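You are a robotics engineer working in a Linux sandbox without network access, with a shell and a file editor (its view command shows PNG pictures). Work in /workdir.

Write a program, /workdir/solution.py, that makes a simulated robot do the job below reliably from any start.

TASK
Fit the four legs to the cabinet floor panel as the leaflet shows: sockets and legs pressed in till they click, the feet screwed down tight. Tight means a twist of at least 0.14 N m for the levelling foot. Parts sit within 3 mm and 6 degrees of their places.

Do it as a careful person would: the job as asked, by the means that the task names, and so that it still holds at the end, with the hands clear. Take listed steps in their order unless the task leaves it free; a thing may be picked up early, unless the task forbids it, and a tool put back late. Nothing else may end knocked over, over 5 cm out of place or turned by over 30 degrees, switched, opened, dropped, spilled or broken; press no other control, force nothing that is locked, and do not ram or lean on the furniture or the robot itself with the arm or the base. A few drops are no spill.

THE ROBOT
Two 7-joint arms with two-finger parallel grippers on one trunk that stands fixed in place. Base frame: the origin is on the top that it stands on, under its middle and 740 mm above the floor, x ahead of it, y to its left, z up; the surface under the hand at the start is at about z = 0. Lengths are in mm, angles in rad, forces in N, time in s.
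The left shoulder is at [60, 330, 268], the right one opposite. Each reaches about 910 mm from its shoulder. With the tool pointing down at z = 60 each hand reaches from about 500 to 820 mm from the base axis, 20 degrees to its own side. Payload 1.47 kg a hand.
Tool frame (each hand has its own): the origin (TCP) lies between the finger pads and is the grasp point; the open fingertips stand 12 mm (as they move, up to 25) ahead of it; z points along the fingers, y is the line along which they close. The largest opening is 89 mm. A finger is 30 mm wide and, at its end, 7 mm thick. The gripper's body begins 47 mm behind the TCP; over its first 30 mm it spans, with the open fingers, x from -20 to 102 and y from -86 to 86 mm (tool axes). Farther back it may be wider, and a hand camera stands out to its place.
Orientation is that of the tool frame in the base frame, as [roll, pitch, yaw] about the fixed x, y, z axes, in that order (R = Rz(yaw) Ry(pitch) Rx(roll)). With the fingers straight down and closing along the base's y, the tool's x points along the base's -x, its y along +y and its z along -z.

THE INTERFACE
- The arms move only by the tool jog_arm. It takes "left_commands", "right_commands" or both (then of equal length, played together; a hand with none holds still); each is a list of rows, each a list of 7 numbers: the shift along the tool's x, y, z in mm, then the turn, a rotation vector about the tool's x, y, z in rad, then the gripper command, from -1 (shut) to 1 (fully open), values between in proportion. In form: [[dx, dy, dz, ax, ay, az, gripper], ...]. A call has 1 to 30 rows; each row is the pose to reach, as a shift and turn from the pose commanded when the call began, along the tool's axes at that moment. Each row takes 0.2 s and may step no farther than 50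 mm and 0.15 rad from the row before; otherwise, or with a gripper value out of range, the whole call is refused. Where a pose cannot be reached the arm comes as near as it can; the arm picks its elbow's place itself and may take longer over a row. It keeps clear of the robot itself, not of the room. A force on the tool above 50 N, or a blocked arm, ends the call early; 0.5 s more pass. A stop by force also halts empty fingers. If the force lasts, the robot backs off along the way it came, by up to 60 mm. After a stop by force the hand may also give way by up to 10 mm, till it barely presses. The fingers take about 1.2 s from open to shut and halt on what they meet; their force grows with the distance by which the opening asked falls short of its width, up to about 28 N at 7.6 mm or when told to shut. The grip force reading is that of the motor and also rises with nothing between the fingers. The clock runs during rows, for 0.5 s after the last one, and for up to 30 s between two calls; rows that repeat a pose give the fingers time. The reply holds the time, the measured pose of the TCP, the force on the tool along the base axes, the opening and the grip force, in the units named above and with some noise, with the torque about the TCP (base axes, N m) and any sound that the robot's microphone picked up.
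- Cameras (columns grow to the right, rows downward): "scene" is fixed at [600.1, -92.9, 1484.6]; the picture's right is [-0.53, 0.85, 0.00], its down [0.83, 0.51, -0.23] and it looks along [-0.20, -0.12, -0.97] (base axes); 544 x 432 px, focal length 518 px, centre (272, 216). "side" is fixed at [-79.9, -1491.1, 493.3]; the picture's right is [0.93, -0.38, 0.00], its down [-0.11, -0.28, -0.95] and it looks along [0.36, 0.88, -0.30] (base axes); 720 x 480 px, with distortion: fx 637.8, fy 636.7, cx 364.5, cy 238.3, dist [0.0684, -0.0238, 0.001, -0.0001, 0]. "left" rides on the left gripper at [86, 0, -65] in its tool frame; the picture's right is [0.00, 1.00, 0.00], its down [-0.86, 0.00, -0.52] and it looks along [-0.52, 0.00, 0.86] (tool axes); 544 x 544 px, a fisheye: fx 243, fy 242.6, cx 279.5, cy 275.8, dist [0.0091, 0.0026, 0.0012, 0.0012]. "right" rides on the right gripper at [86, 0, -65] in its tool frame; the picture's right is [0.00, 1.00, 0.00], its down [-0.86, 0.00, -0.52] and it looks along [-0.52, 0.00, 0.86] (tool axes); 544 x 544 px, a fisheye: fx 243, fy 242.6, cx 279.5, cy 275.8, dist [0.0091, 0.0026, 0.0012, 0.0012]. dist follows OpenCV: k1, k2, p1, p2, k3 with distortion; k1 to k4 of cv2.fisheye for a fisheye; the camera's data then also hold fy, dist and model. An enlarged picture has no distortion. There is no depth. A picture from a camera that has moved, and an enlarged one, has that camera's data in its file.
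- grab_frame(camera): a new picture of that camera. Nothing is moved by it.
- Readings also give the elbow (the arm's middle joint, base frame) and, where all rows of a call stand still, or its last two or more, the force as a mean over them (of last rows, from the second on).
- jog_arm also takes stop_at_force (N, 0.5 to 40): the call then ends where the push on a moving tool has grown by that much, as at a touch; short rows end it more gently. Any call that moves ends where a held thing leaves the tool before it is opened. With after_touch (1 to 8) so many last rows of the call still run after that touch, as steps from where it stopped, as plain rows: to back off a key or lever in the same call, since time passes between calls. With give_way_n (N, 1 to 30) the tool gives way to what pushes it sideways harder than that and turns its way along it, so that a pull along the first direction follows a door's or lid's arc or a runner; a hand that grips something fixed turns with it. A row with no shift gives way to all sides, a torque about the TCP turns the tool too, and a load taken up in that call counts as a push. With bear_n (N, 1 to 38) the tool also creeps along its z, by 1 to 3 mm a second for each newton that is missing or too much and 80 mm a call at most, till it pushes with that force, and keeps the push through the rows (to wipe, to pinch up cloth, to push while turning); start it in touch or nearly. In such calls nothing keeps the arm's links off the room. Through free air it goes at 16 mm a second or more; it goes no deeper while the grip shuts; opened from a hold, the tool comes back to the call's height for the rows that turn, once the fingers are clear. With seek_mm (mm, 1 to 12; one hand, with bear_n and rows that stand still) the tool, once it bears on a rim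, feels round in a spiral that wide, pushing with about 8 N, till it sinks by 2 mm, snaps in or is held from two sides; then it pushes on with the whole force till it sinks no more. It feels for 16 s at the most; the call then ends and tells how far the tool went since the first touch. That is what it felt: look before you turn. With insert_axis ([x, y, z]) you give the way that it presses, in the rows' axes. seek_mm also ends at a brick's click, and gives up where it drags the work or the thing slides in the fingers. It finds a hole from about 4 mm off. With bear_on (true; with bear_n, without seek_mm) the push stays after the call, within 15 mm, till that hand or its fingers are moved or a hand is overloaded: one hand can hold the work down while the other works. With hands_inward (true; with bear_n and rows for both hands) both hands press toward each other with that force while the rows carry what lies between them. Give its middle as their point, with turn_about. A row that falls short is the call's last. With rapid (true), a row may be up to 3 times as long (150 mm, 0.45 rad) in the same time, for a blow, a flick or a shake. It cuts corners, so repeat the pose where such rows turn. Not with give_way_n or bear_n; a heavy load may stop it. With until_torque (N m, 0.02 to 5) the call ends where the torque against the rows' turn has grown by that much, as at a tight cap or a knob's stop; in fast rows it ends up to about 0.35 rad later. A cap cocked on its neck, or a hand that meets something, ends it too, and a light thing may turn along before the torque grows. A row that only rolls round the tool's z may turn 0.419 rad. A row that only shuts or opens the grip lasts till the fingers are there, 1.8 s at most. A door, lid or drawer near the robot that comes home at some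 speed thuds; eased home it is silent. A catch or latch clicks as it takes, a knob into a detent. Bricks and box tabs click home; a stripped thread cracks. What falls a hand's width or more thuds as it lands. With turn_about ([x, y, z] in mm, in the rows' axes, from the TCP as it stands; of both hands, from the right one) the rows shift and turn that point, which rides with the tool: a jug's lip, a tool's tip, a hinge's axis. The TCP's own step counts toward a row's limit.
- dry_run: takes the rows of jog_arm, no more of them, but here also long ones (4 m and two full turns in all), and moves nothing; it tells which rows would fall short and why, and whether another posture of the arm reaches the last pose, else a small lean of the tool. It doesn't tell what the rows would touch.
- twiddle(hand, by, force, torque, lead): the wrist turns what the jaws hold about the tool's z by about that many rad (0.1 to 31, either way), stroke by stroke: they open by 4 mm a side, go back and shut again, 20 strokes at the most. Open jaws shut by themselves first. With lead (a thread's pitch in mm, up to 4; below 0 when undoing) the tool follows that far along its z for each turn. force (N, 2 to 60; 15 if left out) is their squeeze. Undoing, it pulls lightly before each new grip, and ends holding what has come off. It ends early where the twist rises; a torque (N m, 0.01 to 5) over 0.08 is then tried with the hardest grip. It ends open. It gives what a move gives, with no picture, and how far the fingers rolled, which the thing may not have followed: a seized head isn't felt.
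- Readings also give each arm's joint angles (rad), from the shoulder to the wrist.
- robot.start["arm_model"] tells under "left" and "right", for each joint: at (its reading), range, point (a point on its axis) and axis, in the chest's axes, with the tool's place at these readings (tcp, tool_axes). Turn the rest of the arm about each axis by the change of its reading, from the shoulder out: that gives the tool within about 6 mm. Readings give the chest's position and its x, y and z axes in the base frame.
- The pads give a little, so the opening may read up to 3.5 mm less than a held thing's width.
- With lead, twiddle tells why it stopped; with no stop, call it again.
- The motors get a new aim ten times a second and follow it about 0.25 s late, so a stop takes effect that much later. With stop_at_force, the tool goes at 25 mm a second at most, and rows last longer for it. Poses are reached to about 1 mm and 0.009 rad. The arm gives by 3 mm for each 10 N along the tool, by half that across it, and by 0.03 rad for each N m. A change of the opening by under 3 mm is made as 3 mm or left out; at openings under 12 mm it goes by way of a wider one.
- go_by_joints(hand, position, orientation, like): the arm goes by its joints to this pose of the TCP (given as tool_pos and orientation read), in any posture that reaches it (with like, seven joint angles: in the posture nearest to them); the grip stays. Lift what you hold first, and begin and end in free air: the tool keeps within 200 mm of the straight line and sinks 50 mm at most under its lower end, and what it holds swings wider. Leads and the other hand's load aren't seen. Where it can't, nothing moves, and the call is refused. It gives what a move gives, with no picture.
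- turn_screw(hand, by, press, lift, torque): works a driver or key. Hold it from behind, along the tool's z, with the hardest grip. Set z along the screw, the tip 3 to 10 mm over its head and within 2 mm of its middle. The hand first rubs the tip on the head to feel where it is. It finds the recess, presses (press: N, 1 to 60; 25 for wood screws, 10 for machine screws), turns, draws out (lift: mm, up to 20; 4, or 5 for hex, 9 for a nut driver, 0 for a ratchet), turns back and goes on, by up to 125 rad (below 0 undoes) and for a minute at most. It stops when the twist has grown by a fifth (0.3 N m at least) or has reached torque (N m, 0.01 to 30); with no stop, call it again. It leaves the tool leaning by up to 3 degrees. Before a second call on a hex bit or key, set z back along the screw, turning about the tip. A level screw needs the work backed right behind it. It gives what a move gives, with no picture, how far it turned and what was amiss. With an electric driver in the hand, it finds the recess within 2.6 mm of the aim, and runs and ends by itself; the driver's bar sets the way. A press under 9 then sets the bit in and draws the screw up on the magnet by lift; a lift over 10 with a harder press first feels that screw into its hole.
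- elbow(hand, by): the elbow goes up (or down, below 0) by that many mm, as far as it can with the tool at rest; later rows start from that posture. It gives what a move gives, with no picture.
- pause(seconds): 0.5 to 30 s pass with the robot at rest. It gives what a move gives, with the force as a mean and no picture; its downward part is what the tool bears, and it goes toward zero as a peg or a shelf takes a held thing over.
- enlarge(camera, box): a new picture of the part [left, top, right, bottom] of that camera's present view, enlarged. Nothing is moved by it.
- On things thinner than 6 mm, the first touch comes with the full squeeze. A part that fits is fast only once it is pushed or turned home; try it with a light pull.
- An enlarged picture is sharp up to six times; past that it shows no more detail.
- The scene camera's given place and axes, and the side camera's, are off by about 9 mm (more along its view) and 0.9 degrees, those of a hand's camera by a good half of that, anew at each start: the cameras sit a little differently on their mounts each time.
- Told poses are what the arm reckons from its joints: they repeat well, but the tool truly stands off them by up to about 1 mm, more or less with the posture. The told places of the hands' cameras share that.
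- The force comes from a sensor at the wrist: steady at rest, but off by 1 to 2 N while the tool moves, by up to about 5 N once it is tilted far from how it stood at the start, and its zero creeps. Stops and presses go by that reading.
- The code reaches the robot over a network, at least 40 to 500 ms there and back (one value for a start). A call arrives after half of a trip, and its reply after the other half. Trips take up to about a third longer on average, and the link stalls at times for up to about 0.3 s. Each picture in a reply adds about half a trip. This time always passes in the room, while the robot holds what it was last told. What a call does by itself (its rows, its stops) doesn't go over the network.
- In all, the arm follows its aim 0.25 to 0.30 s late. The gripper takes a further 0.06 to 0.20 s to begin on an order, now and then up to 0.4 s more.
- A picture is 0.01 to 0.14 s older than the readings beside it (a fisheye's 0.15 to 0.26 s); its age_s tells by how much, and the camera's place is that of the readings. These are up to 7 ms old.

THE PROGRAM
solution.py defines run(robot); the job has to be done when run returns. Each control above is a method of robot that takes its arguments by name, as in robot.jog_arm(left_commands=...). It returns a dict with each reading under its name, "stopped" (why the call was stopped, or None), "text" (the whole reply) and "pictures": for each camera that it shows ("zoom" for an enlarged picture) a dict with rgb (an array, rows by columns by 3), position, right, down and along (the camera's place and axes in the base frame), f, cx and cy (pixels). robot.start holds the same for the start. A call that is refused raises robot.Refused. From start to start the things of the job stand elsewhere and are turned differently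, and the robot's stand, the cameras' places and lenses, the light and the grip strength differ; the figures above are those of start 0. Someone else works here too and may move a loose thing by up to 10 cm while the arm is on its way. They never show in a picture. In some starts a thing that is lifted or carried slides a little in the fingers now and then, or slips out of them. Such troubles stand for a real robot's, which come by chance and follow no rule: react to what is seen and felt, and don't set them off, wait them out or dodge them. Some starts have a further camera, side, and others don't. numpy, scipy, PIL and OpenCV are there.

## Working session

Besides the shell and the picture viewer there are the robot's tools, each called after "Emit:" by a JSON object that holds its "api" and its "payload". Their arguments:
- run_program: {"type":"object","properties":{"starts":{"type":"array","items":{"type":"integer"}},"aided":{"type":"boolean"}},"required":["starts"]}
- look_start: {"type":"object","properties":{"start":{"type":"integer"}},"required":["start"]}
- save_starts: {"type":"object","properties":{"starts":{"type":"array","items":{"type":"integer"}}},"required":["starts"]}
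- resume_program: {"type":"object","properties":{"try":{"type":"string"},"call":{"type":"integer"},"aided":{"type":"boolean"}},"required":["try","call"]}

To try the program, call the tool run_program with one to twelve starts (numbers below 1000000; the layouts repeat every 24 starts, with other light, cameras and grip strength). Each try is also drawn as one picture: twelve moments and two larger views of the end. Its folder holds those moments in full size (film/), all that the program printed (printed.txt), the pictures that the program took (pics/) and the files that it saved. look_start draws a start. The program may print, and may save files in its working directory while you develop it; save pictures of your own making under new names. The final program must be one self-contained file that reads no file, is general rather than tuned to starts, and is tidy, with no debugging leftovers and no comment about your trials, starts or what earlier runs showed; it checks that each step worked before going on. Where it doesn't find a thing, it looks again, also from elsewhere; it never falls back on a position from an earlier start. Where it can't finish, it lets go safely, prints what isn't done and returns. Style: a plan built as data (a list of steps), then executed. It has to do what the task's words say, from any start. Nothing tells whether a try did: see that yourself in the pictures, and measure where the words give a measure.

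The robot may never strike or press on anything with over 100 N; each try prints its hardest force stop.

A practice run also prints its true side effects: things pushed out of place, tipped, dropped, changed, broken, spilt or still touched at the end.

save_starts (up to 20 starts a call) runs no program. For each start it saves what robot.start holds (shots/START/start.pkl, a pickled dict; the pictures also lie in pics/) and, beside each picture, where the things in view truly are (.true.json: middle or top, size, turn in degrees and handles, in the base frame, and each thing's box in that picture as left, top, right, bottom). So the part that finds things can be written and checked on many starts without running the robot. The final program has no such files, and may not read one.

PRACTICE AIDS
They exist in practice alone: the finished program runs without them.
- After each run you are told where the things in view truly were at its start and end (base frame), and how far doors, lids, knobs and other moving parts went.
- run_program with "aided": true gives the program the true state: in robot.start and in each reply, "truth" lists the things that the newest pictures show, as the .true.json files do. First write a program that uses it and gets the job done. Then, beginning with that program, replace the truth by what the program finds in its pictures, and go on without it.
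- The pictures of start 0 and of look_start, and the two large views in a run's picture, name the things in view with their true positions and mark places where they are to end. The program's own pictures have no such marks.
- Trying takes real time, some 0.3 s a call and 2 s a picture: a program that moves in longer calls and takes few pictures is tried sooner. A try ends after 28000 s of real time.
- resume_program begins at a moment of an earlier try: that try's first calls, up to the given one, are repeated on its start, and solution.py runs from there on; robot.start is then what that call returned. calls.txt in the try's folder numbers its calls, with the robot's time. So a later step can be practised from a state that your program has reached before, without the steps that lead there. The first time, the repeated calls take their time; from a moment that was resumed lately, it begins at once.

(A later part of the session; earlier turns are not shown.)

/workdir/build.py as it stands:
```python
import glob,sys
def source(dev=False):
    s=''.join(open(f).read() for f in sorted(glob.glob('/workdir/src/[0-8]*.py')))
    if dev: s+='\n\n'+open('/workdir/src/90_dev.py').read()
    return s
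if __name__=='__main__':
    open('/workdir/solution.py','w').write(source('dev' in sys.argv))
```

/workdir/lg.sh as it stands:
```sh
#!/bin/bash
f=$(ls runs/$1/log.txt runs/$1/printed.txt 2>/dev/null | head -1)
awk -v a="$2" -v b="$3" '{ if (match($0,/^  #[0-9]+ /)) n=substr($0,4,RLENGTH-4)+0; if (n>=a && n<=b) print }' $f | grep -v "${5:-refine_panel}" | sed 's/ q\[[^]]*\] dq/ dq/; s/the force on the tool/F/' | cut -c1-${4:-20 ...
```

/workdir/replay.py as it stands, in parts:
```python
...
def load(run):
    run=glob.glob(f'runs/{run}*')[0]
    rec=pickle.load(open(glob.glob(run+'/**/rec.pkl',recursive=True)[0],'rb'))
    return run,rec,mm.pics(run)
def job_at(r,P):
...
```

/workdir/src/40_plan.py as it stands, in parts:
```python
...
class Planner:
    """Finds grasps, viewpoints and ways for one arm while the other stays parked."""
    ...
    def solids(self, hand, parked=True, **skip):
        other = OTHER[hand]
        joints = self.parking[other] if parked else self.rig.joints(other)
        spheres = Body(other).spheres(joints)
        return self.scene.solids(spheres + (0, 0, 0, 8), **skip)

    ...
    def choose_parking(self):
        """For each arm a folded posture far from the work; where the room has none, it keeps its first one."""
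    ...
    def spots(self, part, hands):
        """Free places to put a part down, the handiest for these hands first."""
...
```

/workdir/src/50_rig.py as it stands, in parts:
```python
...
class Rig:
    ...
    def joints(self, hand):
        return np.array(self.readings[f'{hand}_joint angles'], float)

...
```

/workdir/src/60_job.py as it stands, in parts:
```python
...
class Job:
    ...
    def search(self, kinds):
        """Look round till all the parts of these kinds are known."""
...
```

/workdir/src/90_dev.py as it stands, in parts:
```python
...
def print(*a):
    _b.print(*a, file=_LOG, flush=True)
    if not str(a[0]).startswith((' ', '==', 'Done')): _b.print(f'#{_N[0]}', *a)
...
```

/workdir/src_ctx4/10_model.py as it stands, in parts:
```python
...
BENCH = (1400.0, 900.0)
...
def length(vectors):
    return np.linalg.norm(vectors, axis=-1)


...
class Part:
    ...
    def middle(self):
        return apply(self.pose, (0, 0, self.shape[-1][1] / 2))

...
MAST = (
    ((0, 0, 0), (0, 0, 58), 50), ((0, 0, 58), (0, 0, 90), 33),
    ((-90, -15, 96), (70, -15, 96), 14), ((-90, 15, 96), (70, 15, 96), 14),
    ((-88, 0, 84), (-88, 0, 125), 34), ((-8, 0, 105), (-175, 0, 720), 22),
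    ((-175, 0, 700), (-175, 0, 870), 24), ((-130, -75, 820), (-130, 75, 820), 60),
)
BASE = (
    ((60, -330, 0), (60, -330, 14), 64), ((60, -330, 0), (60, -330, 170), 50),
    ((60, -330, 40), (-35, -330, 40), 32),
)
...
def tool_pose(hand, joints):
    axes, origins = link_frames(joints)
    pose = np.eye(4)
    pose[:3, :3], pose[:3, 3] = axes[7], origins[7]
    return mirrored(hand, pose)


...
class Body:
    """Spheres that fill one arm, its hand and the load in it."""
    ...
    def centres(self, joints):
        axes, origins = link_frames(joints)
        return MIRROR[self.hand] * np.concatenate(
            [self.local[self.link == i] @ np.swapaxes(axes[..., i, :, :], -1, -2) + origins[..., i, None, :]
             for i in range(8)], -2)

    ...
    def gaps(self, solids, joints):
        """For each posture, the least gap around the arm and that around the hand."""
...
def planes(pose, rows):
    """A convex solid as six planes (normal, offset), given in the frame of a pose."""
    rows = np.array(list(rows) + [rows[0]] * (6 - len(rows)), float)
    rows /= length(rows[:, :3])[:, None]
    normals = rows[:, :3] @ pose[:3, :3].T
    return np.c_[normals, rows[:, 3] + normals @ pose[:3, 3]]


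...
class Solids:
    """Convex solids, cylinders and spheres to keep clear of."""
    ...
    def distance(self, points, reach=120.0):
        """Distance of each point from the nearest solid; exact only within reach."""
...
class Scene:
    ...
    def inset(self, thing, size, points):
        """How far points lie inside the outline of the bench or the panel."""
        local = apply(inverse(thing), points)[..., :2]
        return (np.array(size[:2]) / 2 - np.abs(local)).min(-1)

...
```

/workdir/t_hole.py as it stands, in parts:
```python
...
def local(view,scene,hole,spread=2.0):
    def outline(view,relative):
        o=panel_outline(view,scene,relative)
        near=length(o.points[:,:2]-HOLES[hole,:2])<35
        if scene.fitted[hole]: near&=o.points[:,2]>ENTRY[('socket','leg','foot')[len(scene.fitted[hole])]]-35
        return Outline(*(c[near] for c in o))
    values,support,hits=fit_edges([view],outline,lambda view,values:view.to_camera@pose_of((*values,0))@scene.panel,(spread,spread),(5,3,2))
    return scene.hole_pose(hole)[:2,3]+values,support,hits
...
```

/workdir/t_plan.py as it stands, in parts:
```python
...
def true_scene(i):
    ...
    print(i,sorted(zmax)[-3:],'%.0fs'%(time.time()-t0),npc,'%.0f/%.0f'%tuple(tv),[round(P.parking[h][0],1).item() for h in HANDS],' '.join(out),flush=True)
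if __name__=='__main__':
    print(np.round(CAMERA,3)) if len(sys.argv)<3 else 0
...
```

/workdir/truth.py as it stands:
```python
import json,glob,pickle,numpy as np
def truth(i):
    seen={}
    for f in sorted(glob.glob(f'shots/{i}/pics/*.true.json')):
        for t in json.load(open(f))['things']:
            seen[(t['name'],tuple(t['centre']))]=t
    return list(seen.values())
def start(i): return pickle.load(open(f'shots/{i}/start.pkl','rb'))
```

View /workdir/runs/021_start21/film.png

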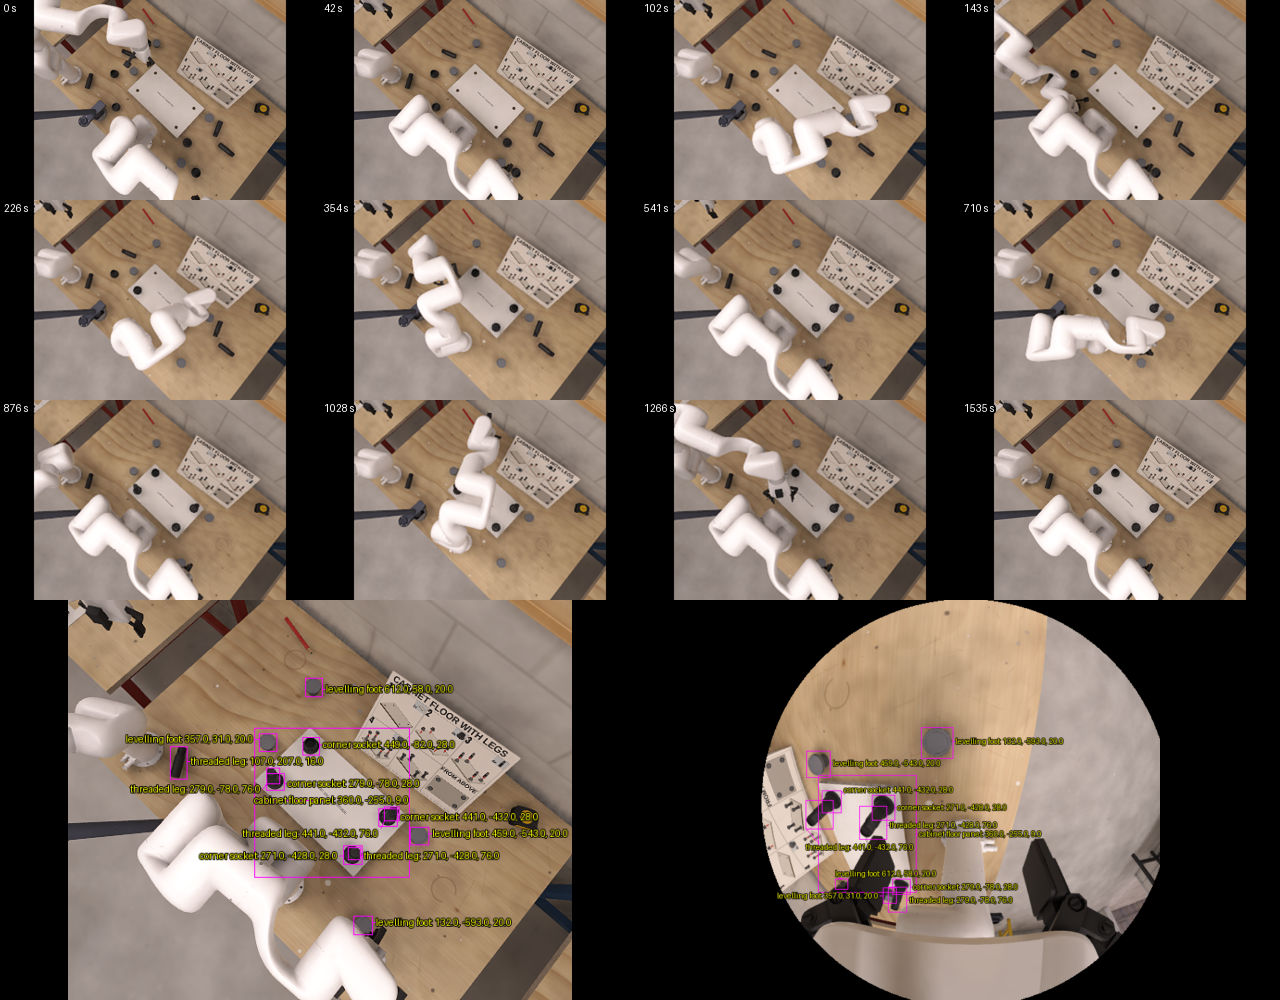

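```bash
cd /workdir; awk '/^== press in leg 4/,0' runs/021_start21/log.txt | grep "transfer\|^press\|visit" | cut -c1-150 | awk '/visit/{v++; if(v<=4)print; next} {v=0; print}' | head -50; grep -h REFUSED runs/02[01]*/log.txt runs/020*/printed.txt | sed 's/.*refused: //' | python3 -c "
import sys,re,ast,numpy as np
np.set_printoptions(suppress=True,precision=2,linewidth=200)
seen=set()
for l in sys.stdin:
    i=l.index('{'); k=ast.literal_eval(l[i:]); key=tuple(np.round(k['like'],1))
    if key in seen: continue
    seen.add(key); print(l[:i][:50],k['hand'],np.round(k['position']),np.array(k['like']))
"
```

```text
    transfer (0.8s) left l0(107,207,31)r277e0.3 angle -30 open 52.5 cost 2.0 hole [449.95 -83.67] spot None
press in leg 4: the left arm does not take up the posture asked for
    visit (6.5s) [ 246. -526.   18.] True
    visit (3.1s) [ 481. -613.   18.] True
    visit (3.5s) [ 405. -642.   18.] True
    visit (5.2s) [ 376. -710.   18.] True
    transfer (0.8s) left l0(107,207,31)r277e0.3 angle -30 open 52.5 cost 1.9 hole [447.47 -82.33] spot None
press in leg 4: the left arm does not take up the posture asked for
    visit (7.1s) [  317. -1002.    16.] True
    visit (4.8s) [ 360. -260.    0.] True
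    visit (4.1s) [610.  10.   0.] True
    visit (4.3s) [ 240. -490.    0.] True
    transfer (0.5s) right l0(317,-1002,92)r2922e448.4!! angle -45 open 52.5 cost 1.2 hole [452.   -83.33] spot None
    visit (2.7s) [  317. -1002.    16.] True
press in leg 4: the leg is not where it was
    visit (3.8s) [ 360. -260.    0.] True
    visit (2.9s) [660.   0.   0.] True
    visit (4.7s) [ 100. -480.    0.] True
    visit (4.2s) [ 343. -952.   18.] True
    transfer (1.0s) right l0(628,-964,-173)r3196e453.8!! angle -30 open 82.5 cost 3.1 hole [449.8  -80.84] spot [ 357.12 -662.88   16.3 ]
    visit (3.2s) [ 628. -964.   16.] True
press in leg 4: the leg is not where it was
    visit (4.6s) [ 360. -250.    0.] True
    visit (3.4s) [620.  10.   0.] True
    visit (4.9s) [ 180. -620.    0.] True
    visit (4.4s) [260. 290.   0.] True
    transfer (0.7s) left l0(108,206,32)r336e1.0 angle -30 open 52.5 cost 2.1 hole [450.17 -84.86] spot None
press in leg 4: the left arm does not take up the posture asked for
    visit (5.5s) [ 360. -260.    0.] True
    visit (3.3s) [ 130. -110.    0.] True
    visit (4.9s) [ 220. -670.    0.] True
    visit (5.5s) [630. 230.   0.] True
    transfer (1.1s) right l0(569,-968,-13)r2400e439.0!! angle 135 open 52.5 cost 3.2 hole [450.46 -83.31] spot [ 282.88 -737.12   16.3 ]
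    visit (2.6s) [ 569. -968.   16.] True
press in leg 4: the leg is not where it was
    visit (2.7s) [  277. -1061.    18.] True
    visit (2.5s) [ 441. -989.   18.] True
    visit (4.1s) [ 360. -260.    0.] True
    visit (3.3s) [660.   0.   0.] True
    transfer (0.7s) left l0(108,206,32)r336e1.0 angle -30 open 52.5 cost 2.1 hole [449.71 -81.7 ] spot None
press in leg 4: the left arm does not take up the posture asked for
    visit (6.1s) [ 360. -250.    0.] True
    visit (3.3s) [ 130. -110.    0.] True
    visit (6.3s) [ 200. -640.    0.] True
    visit (5.8s) [640. 230.   0.] True
    transfer (1.0s) left l0(108,206,32)r320e1.7 angle -30 open 52.5 cost 2.0 hole [449.62 -80.93] spot None
press in leg 4: the left arm does not take up the posture asked for
    visit (5.1s) [ 360. -250.    0.] True
    visit (4.6s) [ 160. -510.    0.] True
    visit (3.6s) [180.   0.   0.] True
it found no way there; nothing moved  left [558. 276. 314.] [ 0.07 -0.26 -0.17  2.33  1.11  0.76 -0.82]
it found no way there; nothing moved  left [519. 346. 274.] [ 0.35 -0.46 -0.33  2.61  1.67  0.13 -1.51]
it found no way there; nothing moved  left [291.  -5. 328.] [ 1.12 -0.79 -0.11  2.8   1.5   0.2   0.94]
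it found no way there; nothing moved  right [410. -36. 322.] [ 1.18 -0.59 -0.37  2.65  1.29  0.04 -0.01]
it found no way there; nothing moved  left [119. 214. 130.] [-2.13  0.74  1.98  2.95  0.03  1.39 -2.33]
it found no way there; nothing moved  left [129. 216. 131.] [-2.05  0.7   1.91  2.91  0.05  1.39 -2.15]
it found no way there; nothing moved  left [127. 215. 131.] [-2.07  0.73  1.92  2.92  0.02  1.39 -2.19]
it found no way there; nothing moved  left [125. 235. 117.] [-1.94  0.57  1.76  2.86  0.03  1.42 -2.07]
it found no way there; nothing moved  left [122. 235. 117.] [-1.93  0.97  1.61  2.88 -0.27  1.46 -1.92]
it found no way there; nothing moved  left [123. 228. 111.] [-1.92  1.17  1.54  2.89 -0.43  1.48 -1.85]
it found no way there; nothing moved  left [122. 254.  56.] [-1.87  1.    1.34  2.88 -0.56  1.35 -1.82]
it found no way there; nothing moved  left [124. 231.  80.] [-1.89  1.19  1.4   2.89 -0.57  1.42 -1.8 ]
it found no way there; nothing moved  left [112. 246.  56.] [-1.87  0.99  1.29  2.9  -0.54  1.32 -1.5 ]
it found no way there; nothing moved  left [119. 227.  80.] [-1.89  1.18  1.38  2.9  -0.56  1.41 -1.64]
it found no way there; nothing moved  left [100. 164. 118.] [-1.95  1.2   1.22  3.01 -0.41  1.24 -1.68]
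it found no way there; nothing moved  left [108. 188. 111.] [-1.93  1.29  1.34  2.95 -0.49  1.37 -1.73]
it found no way there; nothing moved  left [ 80. 189. 256.] [-1.95  1.15  1.36  2.96  0.15  1.64 -1.41]
it found no way there; nothing moved  left [ 81. 200. 175.] [-1.93  1.26  1.41  2.93 -0.21  1.57 -1.59]
it found no way there; nothing moved  left [ 99. 207. 138.] [-1.92  1.32  1.44  2.91 -0.4   1.53 -1.68]
it found no way there; nothing moved  left [  11. -156.  594.] [-0.32 -0.97  0.7   1.38 -1.93 -1.21 -0.82]
it found no way there; nothing moved  left [  24. -130.  647.] [-0.32 -0.95  0.58  1.34 -1.92 -1.2  -0.59]
it found no way there; nothing moved  left [ -27. -197.  415.] [-0.33 -1.05  1.04  1.49 -1.99 -1.23 -1.53]
it found no way there; nothing moved  left [   4. -168.  561.] [-0.32 -0.99  0.76  1.4  -1.95 -1.21 -0.96]
it found no way there; nothing moved  left [  20. -139.  629.] [-0.31 -0.96  0.62  1.36 -1.93 -1.2  -0.67]
it found no way there; nothing moved  left [  27. -122.  661.] [-0.31 -0.94  0.55  1.34 -1.92 -1.2  -0.52]
it found no way there; nothing moved  left [-198. -217.  642.] [ 0.14 -0.43  1.22  1.45 -1.65 -0.62 -0.4 ]
it found no way there; nothing moved  left [-156. -282.  629.] [ 0.25 -0.18  1.45  1.56 -1.75  0.01 -0.44]
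it found no way there; nothing moved  left [-150. -258.  642.] [ 0.16 -0.36  1.28  1.5  -1.69 -0.36 -0.42]
it found no way there; nothing moved  left [-149. -266.  640.] [ 0.17 -0.32  1.32  1.51 -1.7  -0.27 -0.42]
it found no way there; nothing moved  left [-149. -254.  644.] [ 0.14 -0.38  1.26  1.49 -1.68 -0.41 -0.41]
it found no way there; nothing moved  left [-37. 344. 240.] [-1.94 -1.73 -0.33  2.82 -0.37  2.03  0.56]
it found no way there; nothing moved  left [-36. 340. 281.] [-1.98 -1.61 -0.28  2.69 -0.31  2.04  0.51]
it found no way there; nothing moved  left [-38. 341. 280.] [-1.91 -1.62 -0.29  2.69 -0.33  2.05  0.57]
it found no way there; nothing moved  left [429. -84. 132.] [0.69 0.74 0.16 1.24 0.03 1.57 0.06]
it found no way there; nothing moved  left [490.  72. 172.] [ 0.53  0.07  0.16  2.2  -0.67  0.79  0.31]
it found no way there; nothing moved  left [431. 432. 357.] [-0.19 -0.91 -0.23  2.78  0.87  0.51  0.07]
it found no way there; nothing moved  left [428. 513. 355.] [-0.06 -0.87 -0.35  2.78  1.3   0.12  0.07]
it found no way there; nothing moved  left [388.  41. 327.] [ 0.47 -0.66  0.27  2.69 -1.21  0.26  0.63]
it found no way there; nothing moved  left [192. 776. 216.] [-1.38 -0.21  0.28  2.48 -1.04  0.66  1.06]
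it found no way there; nothing moved  left [216. 743. 225.] [-1.73 -0.44  0.44  2.67 -1.57  0.06  1.58]
it found no way there; nothing moved  right [ 427. -287.  276.] [ 0.9  -0.74 -0.36  2.68  2.01 -0.54 -0.87]
it found no way there; nothing moved  left [389. 659. 148.] [-0.58 -0.01 -0.02  2.41 -1.02  0.7   0.98]
it found no way there; nothing moved  left [386. 674. 164.] [-0.85 -0.1  -0.05  2.52 -1.65  0.15  1.36]
```

```bash
cd /workdir; awk '/^== press in leg 1/,0' runs/021_start22/log.txt | grep "transfer\|^press\|visit\|^==" | cut -c1-150 | awk '/visit/{v++; if(v<=2)print; next} {if(v>2)print "   ..." v " visits"; v=0; print}' | uniq | head -50; ./lg.sh 021_start22 400 410 170
```

```text
== press in leg 1 (call 153, real 249s)
    transfer (0.4s) left l0(174,281,10)r337e2.4 angle -45 open 52.5 cost 1.5 hole [359.3  300.78] spot None
press in leg 1: the leg has to be taken in another way
    transfer (2.7s) left l0(165,-171,-90)r349e2.1 angle -105 open 52.5 cost 3.9 hole [362.38 300.73] spot [-122.5 -130.    16.3]
    transfer (1.6s) left l0(173,280,-176)r235e1.0 angle -120 open 52.5 cost 3.0 hole [362.38 300.73] spot [477.12  72.88  34.3 ]
    transfer (7.4s) left l0(-70,-130,-0)r408e4.0 angle 105 open 82.5 cost 5.7 hole [362.38 300.73] spot [-122.88 -137.12   16.3 ]
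press in leg 1: the left arm does not take up the posture asked for
    visit (11.8s) [ -40. -370.    0.] True
    visit (12.7s) [-40. 350.   0.] True
   ...8 visits
    transfer (0.6s) right l0(623,-133,-126)r327e0.7 angle -60 open 52.5 cost 1.7 hole [360.2  301.62] spot None
== press in leg 2 (call 297, real 420s)
    visit (5.4s) [180.  50.   0.] True
    visit (3.7s) [560. 320.   0.] True
   ...16 visits
    transfer (0.9s) right l0(451,98,135)r305e1.5 angle -45 open 52.5 cost 1.0 hole [345.75 -48.47] spot None
== press in leg 3 (call 402, real 547s)
    visit (2.7s) [300. 260.   0.] True
    visit (3.6s) [ 870. -290.    0.] True
press in leg 3: the right arm finds no clear way
    visit (10.6s) [-110. -220.    0.] True
    visit (6.7s) [-110.  310.    0.] True
   ...15 visits
    transfer (5.6s) right l0(-71,-133,0)r317e1.9 angle -105 open 82.5 cost 6.1 hole [516.61 -54.05] spot [-212.5  110.    16.3]
press in leg 3: the right arm finds no clear way
    visit (5.0s) [440. 120.   0.] True
    visit (3.2s) [ 710. -140.    0.] True
   ...16 visits
    transfer (6.3s) left l0(-71,-132,0)r310e2.1 angle -120 open 82.5 cost 6.3 hole [517.38 -53.84] spot [-107.5 -100.    16.3]
    visit (11.5s) [440. 130.   0.] True
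    visit (3.2s) [ 690. -130.    0.] True
   ...14 visits
    transfer (1.0s) left l0(-157,-99,180)r299e2.7 angle -45 open 52.5 cost 1.6 hole [517.44 -53.87] spot None
== press in leg 4 (call 721, real 938s)
    transfer (0.9s) right l0(886,-90,94)r319e2.3 angle 999 open 32.5 cost 2.3 hole [529.76 293.62] spot None
    transfer (2.5s) right l0(825,-108,97)r246e1.1 angle 120 open 82.5 cost 5.3 hole [529.76 293.62] spot [-107.5 -100.    16.3]
press in leg 4: the right arm finds no clear way
== put down the load (call 742, real 1012s)
== let go (call 742, real 1053s)
  #400 t667 jog r [361.3 -36.1 184.1] tilt45 w88.8 F[-2.0, -0.6, 1.4] 
  #402 pic 60 right
    seat_error (0.0s) 0.1 sup 0.64
    notice (0.4s) f0(237,-107)r685e5.6 l0(-50,-133,-2)r543e19.9 f0(134,-16)r894e4.0 | loose ffffll doubts 0
Done: press in leg 2
== press in leg 3 (call 402, real 547s)
  #403 t671 go_ r [292.5 248.4 168.5] tilt0 w88.8 F[0.0, 0.0, 0.1]  dq0.04 dp1.7
  #405 pic 61 right
    notice (0.2s) f0(135,-12)r457e6.2 f0(236,-105)r511e5.1 | loose ffffll doubts 0
    visit (2.7s) [300. 260.   0.] True
  #406 t675 go_ r [ 798.4 -287.2  168.7] tilt20 w88.8 F[0.5, 0.2, -1.0]  dq0.01 dp3.1
  #408 pic 62 right
    notice (0.5s) f0(665,35)r458e5.1 f0(740,-204)r443e2.2 l0(884,-90,94)r325e0.5 | loose ffffll doubts 0
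    visit (3.6s) [ 870. -290.    0.] True
press in leg 3: the right arm finds no clear way
  #409 t684 go_ r [ 715.5 -330.5  240.8] tilt6 w88.8 F[0.3, -0.1, -0.2]  dq0.02 dp2.1
  #410 t686 go_ r [ 666.  -329.5  214.9] tilt0 w88.8 F[0.5, -0.1, 0.1]  dq0.03 dp1.6
```

View /workdir/runs/021_start22/film.png

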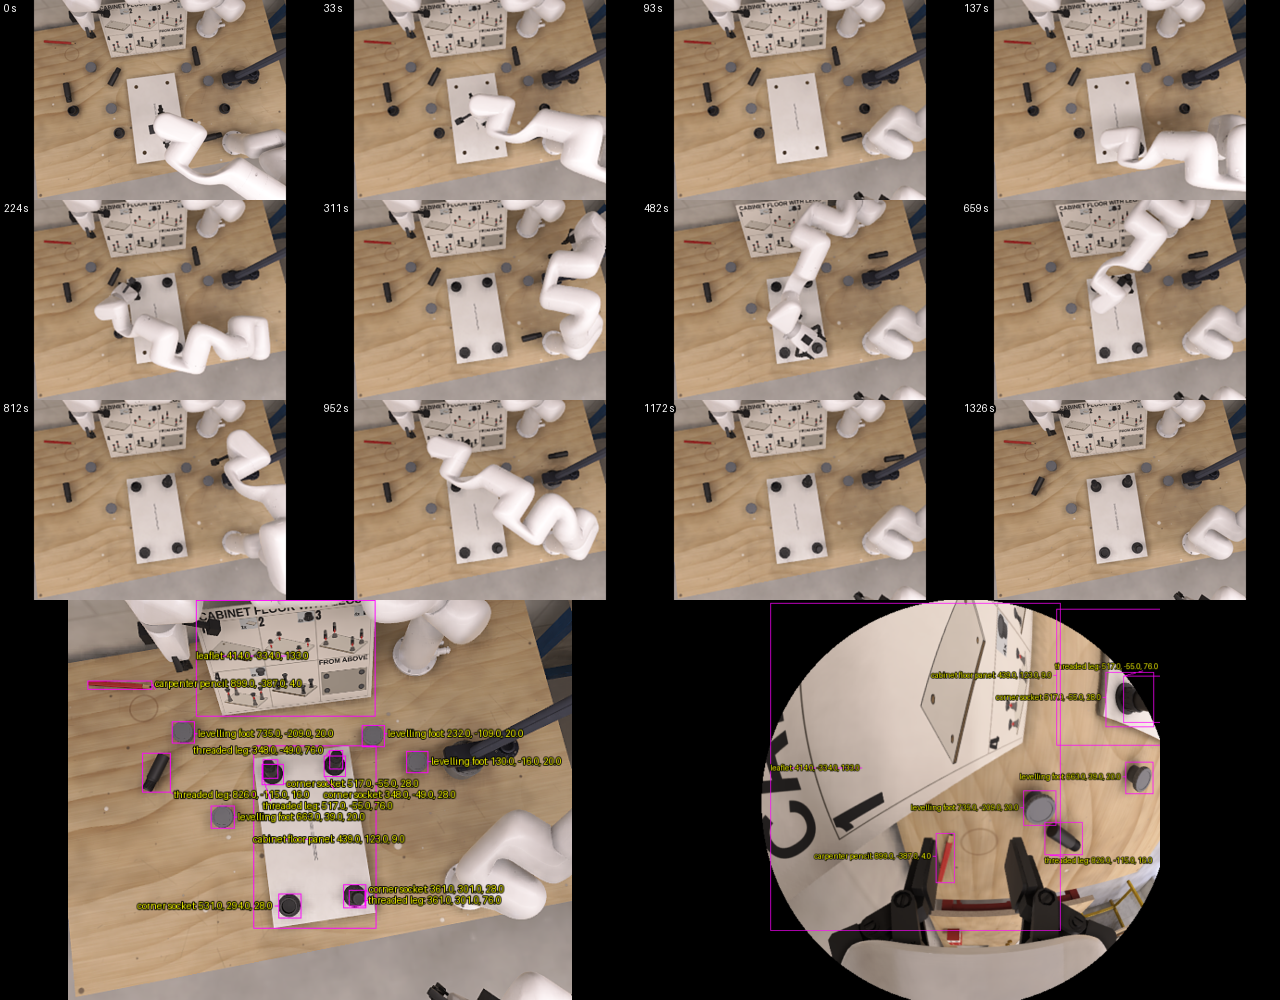

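```bash
cd /workdir; export OMP_NUM_THREADS=1 OPENBLAS_NUM_THREADS=1; cat > t_self.py <<'E'
from t_plan import *
import glob,re,ast
np.set_printoptions(suppress=True,precision=2,linewidth=200)
ok=[];bad=[]
for f in glob.glob('runs/02*/log.txt')+glob.glob('runs/01[5-9]*/printed.txt')+glob.glob('runs/020*/printed.txt'):
    w=89
    for l in open(f):
        m=re.search(r' go_ ([lr]) .* w([\d.]+) .* q\[(.*?)\]',l)
        if m: w=float(m.group(2)); ok.append((m.group(1),w,np.array(m.group(3).split(),float)))
        if 'REFUSED' in l and 'no way there' in l:
            k=ast.literal_eval(l[l.index('{'):]); bad.append((k['hand'][0],w,np.array(k['like'])))
fixed=Solids([planes(np.eye(4),[(0,0,1,-1e3)])],list(MAST),np.zeros((0,4)))
base=Solids([planes(np.eye(4),[(0,0,1,-1e3)])],list(BASE),np.zeros((0,4)))
def feats(h,w,q):
    b=Body('right',w); c=b.centres(q); r=b.radius; L=b.link; out=[]
    cam=(L==7)&(b.local[:,0]>45)
    def g(A,B): return (length(c[A][:,None]-c[B])-r[A][:,None]-r[B]).min()
    out=[(fixed.distance(c[L>0])-r[L>0]).min(),(base.distance(c[L>2])-r[L>2]).min(),g(L>=5,L<=2),g(L==4,L<=1),g(cam,(L==3)|(L==4)),g((L==7)&~cam,(L==3)|(L==4)),g(L==6,(L==3)|(L==4))]
    return np.array(out)
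if __name__=='__main__':
    O=np.array([feats(*x) for x in ok]); print(len(O),'mast base wrist-upper fore-sh cam-fore hand-fore l6-fore'); 
    for p in (0,0.1,0.5,2,10): print(p,np.percentile(O,p,axis=0).round())
    seen=set()
    for x in bad:
        key=tuple(np.round(x[2]*2))
        if key not in seen: seen.add(key); print(x[0],x[1],x[2],feats(*x).round())
    Q=np.array([x[2] for x in ok]); print('accepted with q6<0.3:'); 
    s=Q[(Q[:,5]<0.35)]; print(len(s)); print(s[np.argsort(s[:,5])][::max(1,len(s)//14)])
E
python3 t_self.py; python3 - <<'E'
from t_plan import *
np.set_printoptions(suppress=True,precision=2,linewidth=200)
sc=true_scene(22); st=start(22); print(st['right_joint angles'],st['right_tool_pos'])
S=sc.solids(); sw=np.arange(1.4,-1.0,-0.2); print(sw)
for q2,q4 in ((-0.8,2.45),(-0.8,2.2),(-0.5,2.45),(-0.5,2.2),(-0.3,2.3),(-0.2,2.0)):
    J=np.array([(s,q2,0,q4,0,np.pi-q4-q2,0) for s in sw]); print(q2,q4,tool_pose('right',J[7])[:3,3].round(),np.minimum(*Body('right').gaps(S,J)).round())
ins=[]
for i in range(24):
    sc=true_scene(i); ins.append(min(sc.inset(sc.bench,BENCH,p.middle) for p in sc.loose))
print(np.round(ins))
E
```

```text
2732 mast base wrist-upper fore-sh cam-fore hand-fore l6-fore
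0 [-20.  19.   2.   3.  82.  24.  25.]
0.1 [ 2. 26. 12. 11. 90. 76. 30.]
0.5 [20. 40. 25. 27. 95. 77. 39.]
2 [33. 92. 54. 79. 95. 77. 39.]
10 [ 96. 180. 139. 119. 104.  77.  39.]
l 88.9 [-2.13  0.74  1.98  2.95  0.03  1.39 -2.33] [152.   9.   7.   2. 123.  77.  39.]
l 88.9 [-2.05  0.7   1.91  2.91  0.05  1.39 -2.15] [159.  16.  14.   7. 127.  77.  39.]
l 88.9 [-1.93  0.97  1.61  2.88 -0.27  1.46 -1.92] [169.   4.   3.   5. 133.  78.  39.]
l 88.9 [-1.87  0.99  1.29  2.9  -0.54  1.32 -1.5 ] [196.  -9.  -3.   8. 142.  79.  39.]
l 88.9 [-1.95  1.2   1.22  3.01 -0.41  1.24 -1.68] [108.  15.   6.  -7. 139.  78.  39.]
l 88.9 [-1.93  1.29  1.34  2.95 -0.49  1.37 -1.73] [125.   5.   5.  -3. 138.  78.  39.]
l 88.9 [-1.95  1.15  1.36  2.96  0.15  1.64 -1.41] [166.  38.  -2.  -5. 144.  80.  39.]
l 88.9 [-1.93  1.26  1.41  2.93 -0.21  1.57 -1.59] [140.  21. -11.  -1. 140.  79.  39.]
l 56.9 [ 1.12 -0.79 -0.11  2.8   1.5   0.2   0.94] [221. 193. 119.  75. 123.  77.  39.]
r 57.0 [ 1.18 -0.59 -0.37  2.65  1.29  0.04 -0.01] [225. 224. 165. 116. 145.  80.  39.]
l 88.3 [ 0.07 -0.26 -0.17  2.33  1.11  0.76 -0.82] [192. 294. 244. 150. 150.  83.  39.]
l 88.3 [ 0.35 -0.46 -0.33  2.61  1.67  0.13 -1.51] [189. 225. 175. 122. 142.  79.  39.]
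l 48.1 [-0.32 -0.97  0.7   1.38 -1.93 -1.21 -0.82] [ -36. 1459.  185.  200.  141.   81.   30.]
l 48.1 [-0.32 -0.95  0.58  1.34 -1.92 -1.2  -0.59] [ -61. 1462.  185.  201.  139.   80.   30.]
l 48.1 [-0.33 -1.05  1.04  1.49 -1.99 -1.23 -1.53] [ -44. 1376.  185.  197.  140.   78.   29.]
l 48.1 [-0.32 -0.99  0.76  1.4  -1.95 -1.21 -0.96] [ -21. 1457.  185.  200.  143.   82.   30.]
l 48.1 [ 0.14 -0.43  1.22  1.45 -1.65 -0.62 -0.4 ] [ -16. 1525.  206.  198.  149.   82.   39.]
l 48.1 [ 0.25 -0.18  1.45  1.56 -1.75  0.01 -0.44] [ -36. 1526.  249.  195.  149.   82.   39.]
l 48.1 [ 0.16 -0.36  1.28  1.5  -1.69 -0.36 -0.42] [  -4. 1527.  222.  197.  149.   82.   39.]
l 88.8 [-1.94 -1.73 -0.33  2.82 -0.37  2.03  0.56] [ 60.  64.  19.  98. 133.  78.  39.]
l 88.8 [-1.98 -1.61 -0.28  2.69 -0.31  2.04  0.51] [ 88. 102.  21. 115. 134.  78.  39.]
l 88.9 [0.69 0.74 0.16 1.24 0.03 1.57 0.06] [181. 295. 262. 203. 143.  79.  39.]
l 32.5 [ 0.53  0.07  0.16  2.2  -0.67  0.79  0.31] [191. 345. 260. 159. 139.  78.  39.]
l 56.8 [-0.19 -0.91 -0.23  2.78  0.87  0.51  0.07] [162. 221. 133.  99. 143.  79.  39.]
l 56.8 [-0.06 -0.87 -0.35  2.78  1.3   0.12  0.07] [170. 200. 124.  81. 143.  79.  39.]
l 57.1 [ 0.47 -0.66  0.27  2.69 -1.21  0.26  0.63] [190. 264. 160. 113. 131.  78.  39.]
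l 88.8 [ 1.72 -0.94  0.92  1.67 -0.86  1.72  2.88] [ 168. 1468.  258.  190.   98.   81.   39.]
l 88.8 [ 1.83 -0.87  0.47  0.66 -0.24  0.86 -2.63] [ 279. 1472.  261.  202.  114.   78.   39.]
l 48.1 [ 0.34 -1.5  -0.42  0.92  0.99  1.85 -1.17] [189. 244. 257. 205. 147.  81.  39.]
r 88.7 [ 0.5   0.29  0.17  1.75  0.11  1.22 -1.67] [191. 332. 262. 187. 139.  78.  39.]
r 88.8 [-0.46  1.14  0.4   0.9   0.58  2.07 -2.24] [219. 249. 228. 205. 124.  77.  39.]
r 56.4 [ 0.9  -0.74 -0.36  2.68  2.01 -0.54 -0.87] [207. 233. 148. 112. 149.  82.  39.]
l 88.8 [-0.58 -0.01 -0.02  2.41 -1.02  0.7   0.98] [227. 294. 242. 143. 122.  77.  39.]
l 88.8 [-0.85 -0.1  -0.05  2.52 -1.65  0.15  1.36] [248. 266. 215. 134. 112.  78.  39.]
l 88.3 [-1.38 -0.21  0.28  2.48 -1.04  0.66  1.06] [257. 294. 211. 138. 120.  77.  39.]
l 88.3 [-1.73 -0.44  0.44  2.67 -1.57  0.06  1.58] [228. 247. 140. 103. 106.  79.  39.]
accepted with q6<0.3:
99
[[ 0.72 -0.9  -0.5   2.68  2.75 -1.32 -1.47]
 [ 0.32 -0.75 -0.7   2.82  2.59 -1.02  0.08]
 [ 0.85 -0.55  0.44  2.77 -2.85 -0.89  0.79]
 [ 0.79  0.06  1.1   1.52  1.83 -0.8  -1.14]
 [ 0.9  -0.74 -0.37  2.67  2.02 -0.54 -0.88]
 [ 0.87  0.3   1.14  1.43  2.08 -0.34 -0.8 ]
 [ 0.52 -0.55 -0.45  2.7   2.08 -0.19 -2.01]
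 [ 0.92 -0.65 -0.25  2.68  1.62 -0.1  -0.53]
 [ 0.54 -0.64  0.32  2.71 -1.63 -0.02  0.65]
 [ 0.    0.23  0.72  2.36  0.03  0.1  -0.33]
 [-1.2   0.29  0.66  2.26  0.06  0.15 -0.44]
 [ 0.41  0.41  0.72  2.13 -0.04  0.23 -0.49]
 [ 1.29 -0.36  1.26  0.87 -0.34  0.26  1.52]
 [-1.25  0.14  1.02  2.11 -0.28  0.29 -0.54]
 [-0.28  0.06 -0.08  2.48  0.03  0.34  0.02]]
[0.62, 0.639, -0.878, 1.415, 0.49, 1.314, 2.852] [665.5, -330.0, 216.0]
[ 1.4  1.2  1.   0.8  0.6  0.4  0.2  0.  -0.2 -0.4 -0.6 -0.8]
-0.8 2.45 [ 310. -330.  313.] [-117. -122. -120. -110.  -93.  -79.  -70.  -58.  -46.  -68. -105. -154.]
-0.8 2.2 [ 287. -330.  398.] [-117. -122. -120. -110. -104.  -95.  -83.  -95. -112. -130. -154. -174.]
-0.5 2.45 [ 388. -330.  249.] [ -51.  -56.  -59.  -63.  -67.  -70.  -72.  -71.  -70.  -97. -148. -209.]
-0.5 2.2 [ 391. -330.  336.] [ -67.  -74.  -80.  -85.  -88.  -89.  -89.  -87.  -84. -103. -150. -211.]
-0.3 2.3 [ 443. -330.  245.] [ -28.  -35.  -41.  -45.  -54.  -63.  -71.  -78.  -83. -118. -178. -248.]
-0.2 2.0 [ 480. -330.  316.] [ -19.  -29.  -40.  -51.  -63.  -74.  -84.  -93. -100. -132. -199. -274.]
[ 96.  89. 121. 188. 168. 132. 115. 152. 147. 101. 165.  90. 133. 216. 190. 112. 182. 157. 172. 177. 211. 177. 155. 132.]
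```

```bash
cd /workdir; export OMP_NUM_THREADS=1 OPENBLAS_NUM_THREADS=1; ./lg.sh 021_start22 722 748 170 "xxx" | grep -v "no clear\|refine_panel"; grep "go_ r" runs/021_start22/log.txt | tail -4 | cut -c1-170; python3 - <<'E'
from replay import *
import time
run,rec,P=load('021_start22')
r=rec[-1]
j,pic=job_at(r,P)
j.planner=Pl=Planner(j.scene,j.rig); Pl.choose_parking()
Pl.parking['right']=np.array([0.62, 0.639, -0.878, 1.415, 0.49, 1.314, 2.852])
q=j.rig.joints('right'); print(q, j.rig.joints('left'), Body('right').gaps(Pl.solids('right',parked=False),q[None]))
print(j.scene.clutter,[(p.kind,p.middle.round(),round(p.distance)) for p in j.scene.loose], j.scene.leaflet[:2,3], j.scene.bench[:2,3])
leg=[p for p in j.scene.loose if p.kind=='leg'][0]
print(Pl.spots(leg,('right','left')),Pl.spots(leg,('right',)))
E
```

```text
  #722 t1240 go_ l [492.1 373.5 295.8] tilt19 w88.8 F[0.3, 0.5, 0.9]  dq0.03 dp1.5
  #723 t1242 go_ l [233.3 509.9 312.3] tilt0 w88.8 F[0.1, 0.0, 0.4]  dq0.01 dp1.5
  #724 t1246 go_ r [ 879.1 -133.2  203.9] tilt51 w88.8 F[0.7, 0.7, -1.3]  dq0.11 dp1.3
  #725 t1249 go_ r [900.  -98.9 144.4] tilt66 w88.8 F[0.4, 0.9, -1.2]  dq0.06 dp1.2
  #727 pic 112 right
    notice (0.1s) l0(885,-90,94)r254e0.6 | loose ffffl doubts 1
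  #728 t1252 jog r [898.4 -99.7  76.6] tilt66 w32.1 F[0.7, 1.2, -1.2] 
  #729 t1255 jog r [898.3 -99.8  47. ] tilt66 w32.1 F[0.6, 0.9, -0.7] {'stop_at_force': 3.0} STOP stopped in row 12 (right hand): touch
  #730 t1260 jog r [ 854.3 -115.2   40. ] tilt66 w32.1 F[1.5, 1.3, 2.4] {'bear_n': 4.0}
  #731 t1261 jog r [ 853.8 -116.9  136.5] tilt66 w32.1 F[0.4, 0.8, -1.4] 
  #732 t1263 jog r [ 853.8 -116.9  136.5] tilt66 w88.8 F[0.5, 0.9, -1.2] 
  #734 pic 113 right
    notice (0.1s) l0(825,-108,97)r246e1.1 | loose ffffl doubts 1
    transfer (2.5s) right l0(825,-108,97)r246e1.1 angle 120 open 82.5 cost 5.3 hole [529.76 293.62] spot [-107.5 -100.    16.3]
  #735 t1270 go_ r [854.  -57.1 139.4] tilt54 w88.8 F[1.2, 0.4, 0.3]  dq0.02 dp1.0
  #736 t1271 go_ r [ 825.5 -113.6  131.9] tilt30 w88.8 F[1.1, -0.1, 0.1]  dq0.02 dp1.4
  #738 pic 114 right
    notice (0.4s) f0(737,-208)r292e2.4 f0(666,37)r328e3.9 l0(826,-108,97)r236e1.6 | loose ffffl doubts 1
  #739 t1275 jog r [ 826.6 -114.2   93.9] tilt30 w82.9 F[1.3, 0.1, 0.3] 
  #740 t1278 jog r [ 826.4 -115.    32. ] tilt30 w82.9 F[1.2, -0.1, 0.0] {'stop_at_force': 6.0}
  #741 t1280 jog r [ 826.7 -114.7   33.1] tilt30 w32.1 F[0.9, -0.3, 2.3] 
  #742 t1281 jog r [ 826.  -114.7  131.8] tilt30 w32.1 F[1.3, -0.1, -0.8] 
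== put down the load (call 742, real 1012s)
== let go (call 742, real 1053s)
  #743 t1316 jog r [ 826.8 -114.7   33. ] tilt30 w32.1 F[1.3, -0.2, 0.6] {'stop_at_force': 5.0} STOP stopped in row 5 (right hand): touch
  #744 t1318 jog r [ 826.7 -114.5   32.9] tilt30 w48.1 F[1.3, -0.1, 0.2] 
  #745 t1319 jog r [ 826.6 -114.   133.5] tilt30 w48.1 F[1.3, 0.3, -0.1] 
  #746 t1322 go_ r [ 782.3 -183.4  175.5] tilt16 w48.1 F[0.9, 0.1, -0.3]  dq0.01 dp1.2
  #747 t1324 go_ r [ 718.  -275.1  232.2] tilt5 w48.1 F[0.8, 0.2, -0.4]  dq0.03 dp1.1
  #748 t1326 go_ r [ 665.9 -329.8  215.4] tilt0 w48.1 F[0.6, 0.1, -0.5]  dq0.01 dp1.0
Not done: press in leg 4; screw down foot 1; screw down foot 2; screw down foot 3; screw down foot 4; take the hands away
  #736 t1271 go_ r [ 825.5 -113.6  131.9] tilt30 w88.8 F[1.1, -0.1, 0.1]  q[ 0.36  1.15 -0.46  0.74  0.91  1.04 -1.12] dq0.02 dp1.4
  #746 t1322 go_ r [ 782.3 -183.4  175.5] tilt16 w48.1 F[0.9, 0.1, -0.3]  q[ 0.42  0.94 -0.56  0.94  0.68  1.19  0.45] dq0.01 dp1.2
  #747 t1324 go_ r [ 718.  -275.1  232.2] tilt5 w48.1 F[0.8, 0.2, -0.4]  q[ 0.51  0.73 -0.74  1.17  0.53  1.34  2.  ] dq0.03 dp1.1
  #748 t1326 go_ r [ 665.9 -329.8  215.4] tilt0 w48.1 F[0.6, 0.1, -0.5]  q[ 0.62  0.63 -0.87  1.42  0.48  1.31  2.86] dq0.01 dp1.0
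[ 0.36  1.15 -0.46  0.74  0.91  1.04 -1.13] [-0.8  -0.8  -0.    2.45 -0.    1.49  0.  ] (array([15.62]), array([87.12]))Traceback (most recent call last):
  File "<stdin>", line 9, in <module>
OverflowError: cannot convert float infinity to integer
```

```bash
cd /workdir; grep -n "l0(8[0-9][0-9],\|l[12](8[0-9][0-9],\|^== \|visit" runs/021_start22/log.txt | sed 's/notice.* \(l.(8[^ ]*\).*|/\1/' | cut -c1-80 | awk -F: '{printf "%s; ", $2}' | sed 's/  */ /g; s/visit ([0-9.]*s)//g; s/True//g' | cut -c1-3000; echo; awk '/^== press in leg 2/,/^== press in leg 3/' runs/021_start22/log.txt | grep notice | cut -c1-200 | head -18
```

```text
== find the panel (call 0, real 0s); == calibrate the left camera (call 17, real 19s); == calibrate the right camera (call 29, real 32s); == find the parts (call 47, real 59s); l0(884,-93,-85)r1143e3.4 loose ffffllllss doubts 0; l0(883,-92,-83)r906e2.6 loose ffffllllsss doubts 0;  [-110. 18. 26.] ; l0(881,-91,93)r405e3.3 loose ffffllllssss doubts 3;  [875. -60. 18.] ; == press in socket 1 (call 63, real 99s); == press in socket 2 (call 87, real 149s); == press in socket 3 (call 109, real 182s); l0(882,-90,93)r271e1.8 loose ffffllllss doubts 4; == press in socket 4 (call 133, real 220s); l0(884,-92,94)r702e1.8 loose fffflllls doubts 5; == press in leg 1 (call 153, real 249s);  [ -40. -370. 0.] ;  [-40. 350. 0.] ;  [ 650. -370. 0.] ;  [ 100. -260. 0.] ;  [520. -50. 0.] ;  [360. 300. 0.] ;  [350. -50. 0.] ;  [ -20. -310. 0.] ; l0(888,-89,94)r338e4.2 loose ffffllll doubts 1; == press in leg 2 (call 297, real 420s);  [180. 50. 0.] ;  [560. 320. 0.] ;  [-110. -180. 0.] ;  [-130. 320. 0.] ; l0(882,-91,94)r472e1.9 loose fffflll doubts 2;  [930. 270. 0.] ; l0(881,-91,93)r575e3.1 loose fffflll doubts 2;  [ 670. -310. 0.] ;  [ 930. -360. 0.] ;  [ 160.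 -360. 0.] ;  [370. -40. 0.] ;  [360. 290. 0.] ;  [510. -40. 0.] ;  [-30. 330. 0.] ;  [ -30. -330. 0.] ;  [ 640. -370. 0.] ;  [-50. -50. 0.] ; l0(884,-91,94)r617e1.5 loose fffflll doubts 6;  [520. 280. 0.] ; l0(891,-90,94)r535e6.7 loose fffflll doubts 0; == press in leg 3 (call 402, real 547s);  [300. 260. 0.] ; l0(884,-90,94)r325e0.5 loose ffffll doubts 0;  [ 870. -290. 0.] ;  [-110. -220. 0.] ;  [-110. 310. 0.] ; l0(887,-91,94)r558e3.6 loose ffffll doubts 0;  [940. 290. 0.] ;  [ 180. -310. 0.] ;  [410. 280. 0.] ;  [510. -50. 0.] ;  [520. 280. 0.] ;  [350. -40. 0.] ;  [-20. 320. 0.] ;  [ 170. -380. 0.] ;  [350. 300. 0.] ;  [ -30. -330. 0.] ; l0(882,-90,92)r432e1.7 loose ffffll doubts 5;  [ 700. -400. 0.] ;  [ 640. -360. 0.] ;  [-60. -40. 0.] ;  [440. 120. 0.] ; l0(886,-90,94)r319e2.3 loose ffffll doubts 1;  [ 710. -140. 0.] ;  [-50. 190. 0.] ;  [-375. -28. 18.] ;  [ 410. -180. 0.] ; l0(883,-92,93)r510e2.4 loose ffffll doubts 2;  [930. 320. 0.] ;  [ 160. -320. 0.] ;  [520. 300. 0.] ;  [ 930. -360. 0.] ;  [ -20. -360. 0.] ;  [370. 290. 0.] ;  [360. -40. 0.] ;  [510. -40. 0.] ;  [ 160. -380. 0.] ;  [-30. 340. 0.] ;  [ -30. -300. 0.] ;  [440. 130. 0.] ; l0(883,-91,93)r381e1.0 loose ffffll doubts 0;  [ 690. -130. 0.] ;  [-60. 190. 0.] ;  [-380. -28. 18.] ; l0(883,-92,93)r1288e1.9 loose ffffll doubts 2;  [920. 320. 0.] ;  [ 170. -320. 0.] ; l0(885,-92,94)r1013e2.4 loose ffffll doubts 2;  [380. 290. 0.] ;  [360. -40. 0.] ;  [530. 280. 0.] ;  [510. -40. 0.] ;  [ -20. -360. 0.] ;  [-30. 340. 0.] ; l0(884,-88,94)r354e1.7 loose ffffll doubts 2;  [ 960. -390. 0.] ;  [ -20. -300. 0.] ; l0(882,-92,92)r457e3.2 loose ffffl doubts 1; == press in leg 4 (call 721, real 938s); transfer (0.9s) right l0(886,-90,94)r319e2.3 angle 999 open 32.5 cost 2.; l0(885,-90,94)r254e0.6 loose ffffl doubts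 1; l0(825,-108,97)r246e1.1 loose ffffl 

    notice (0.5s) f0(233,-106)r309e2.9 f0(131,-15)r274e1.9 l0(447,94,-49)r834e6.2 | loose fffflll doubts 2
    notice (0.2s) f0(666,40)r393e3.3 l0(454,98,135)r338e2.3 | loose fffflll doubts 2
    notice (0.3s) f0(129,-15)r487e1.1 f0(232,-109)r563e0.5 l0(-71,-133,0)r337e1.4 | loose fffflll doubts 2
    notice (0.1s)  | loose fffflll doubts 2
    notice (0.2s) l0(882,-91,94)r472e1.9 | loose fffflll doubts 2
    notice (0.2s) f0(660,39)r420e2.6 f0(734,-202)r451e3.5 l0(881,-91,93)r575e3.1 | loose fffflll doubts 2
    notice (0.2s)  | loose fffflll doubts 3
    notice (0.2s) s2(-37,-139,-117)r622e33.5!! | loose fffflll doubts 3
    notice (0.3s) f0(231,-108)r322e1.5 l0(451,98,135)r233e1.1 l0(-72,-133,0)r558e2.5 | loose fffflll doubts 3
    notice (0.2s) f0(230,-109)r520e1.7 f0(663,38)r505e0.8 l0(451,97,135)r367e0.7 | loose fffflll doubts 3
    notice (0.4s) f0(663,39)r319e0.4 f0(737,-202)r429e1.3 l0(451,98,135)r305e1.5 l0(-51,-133,-2)r731e18.8 s1(126,-15)r1063e3.7!! | loose fffflll doubts 3
    notice (0.4s) f0(233,-112)r643e2.7 f0(129,-17)r1029e1.4 | loose fffflll doubts 4
    notice (0.3s) f0(128,-15)r480e2.1 f0(231,-108)r530e1.5 l0(-71,-132,0)r317e1.9 | loose fffflll doubts 4
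    notice (0.2s) f0(736,-201)r314e2.1 | loose fffflll doubts 5
    notice (0.2s) f0(130,-15)r292e0.8 l0(-71,-133,0)r356e1.1 | loose fffflll doubts 5
    notice (0.4s) f0(662,39)r426e0.9 f0(737,-203)r617e1.6 f0(128,-16)r654e2.4 l0(450,97,135)r357e1.8 l0(884,-91,94)r617e1.5 | loose fffflll doubts 6
    notice (0.5s) f0(233,-109)r403e1.0 f0(665,40)r337e2.1 f0(743,-204)r488e5.3 l0(452,98,135)r241e0.6 l0(891,-90,94)r535e6.7 | loose fffflll doubts 0
    notice (0.4s) f0(237,-107)r685e5.6 l0(-50,-133,-2)r543e19.9 f0(134,-16)r894e4.0 | loose ffffll doubts 0
```

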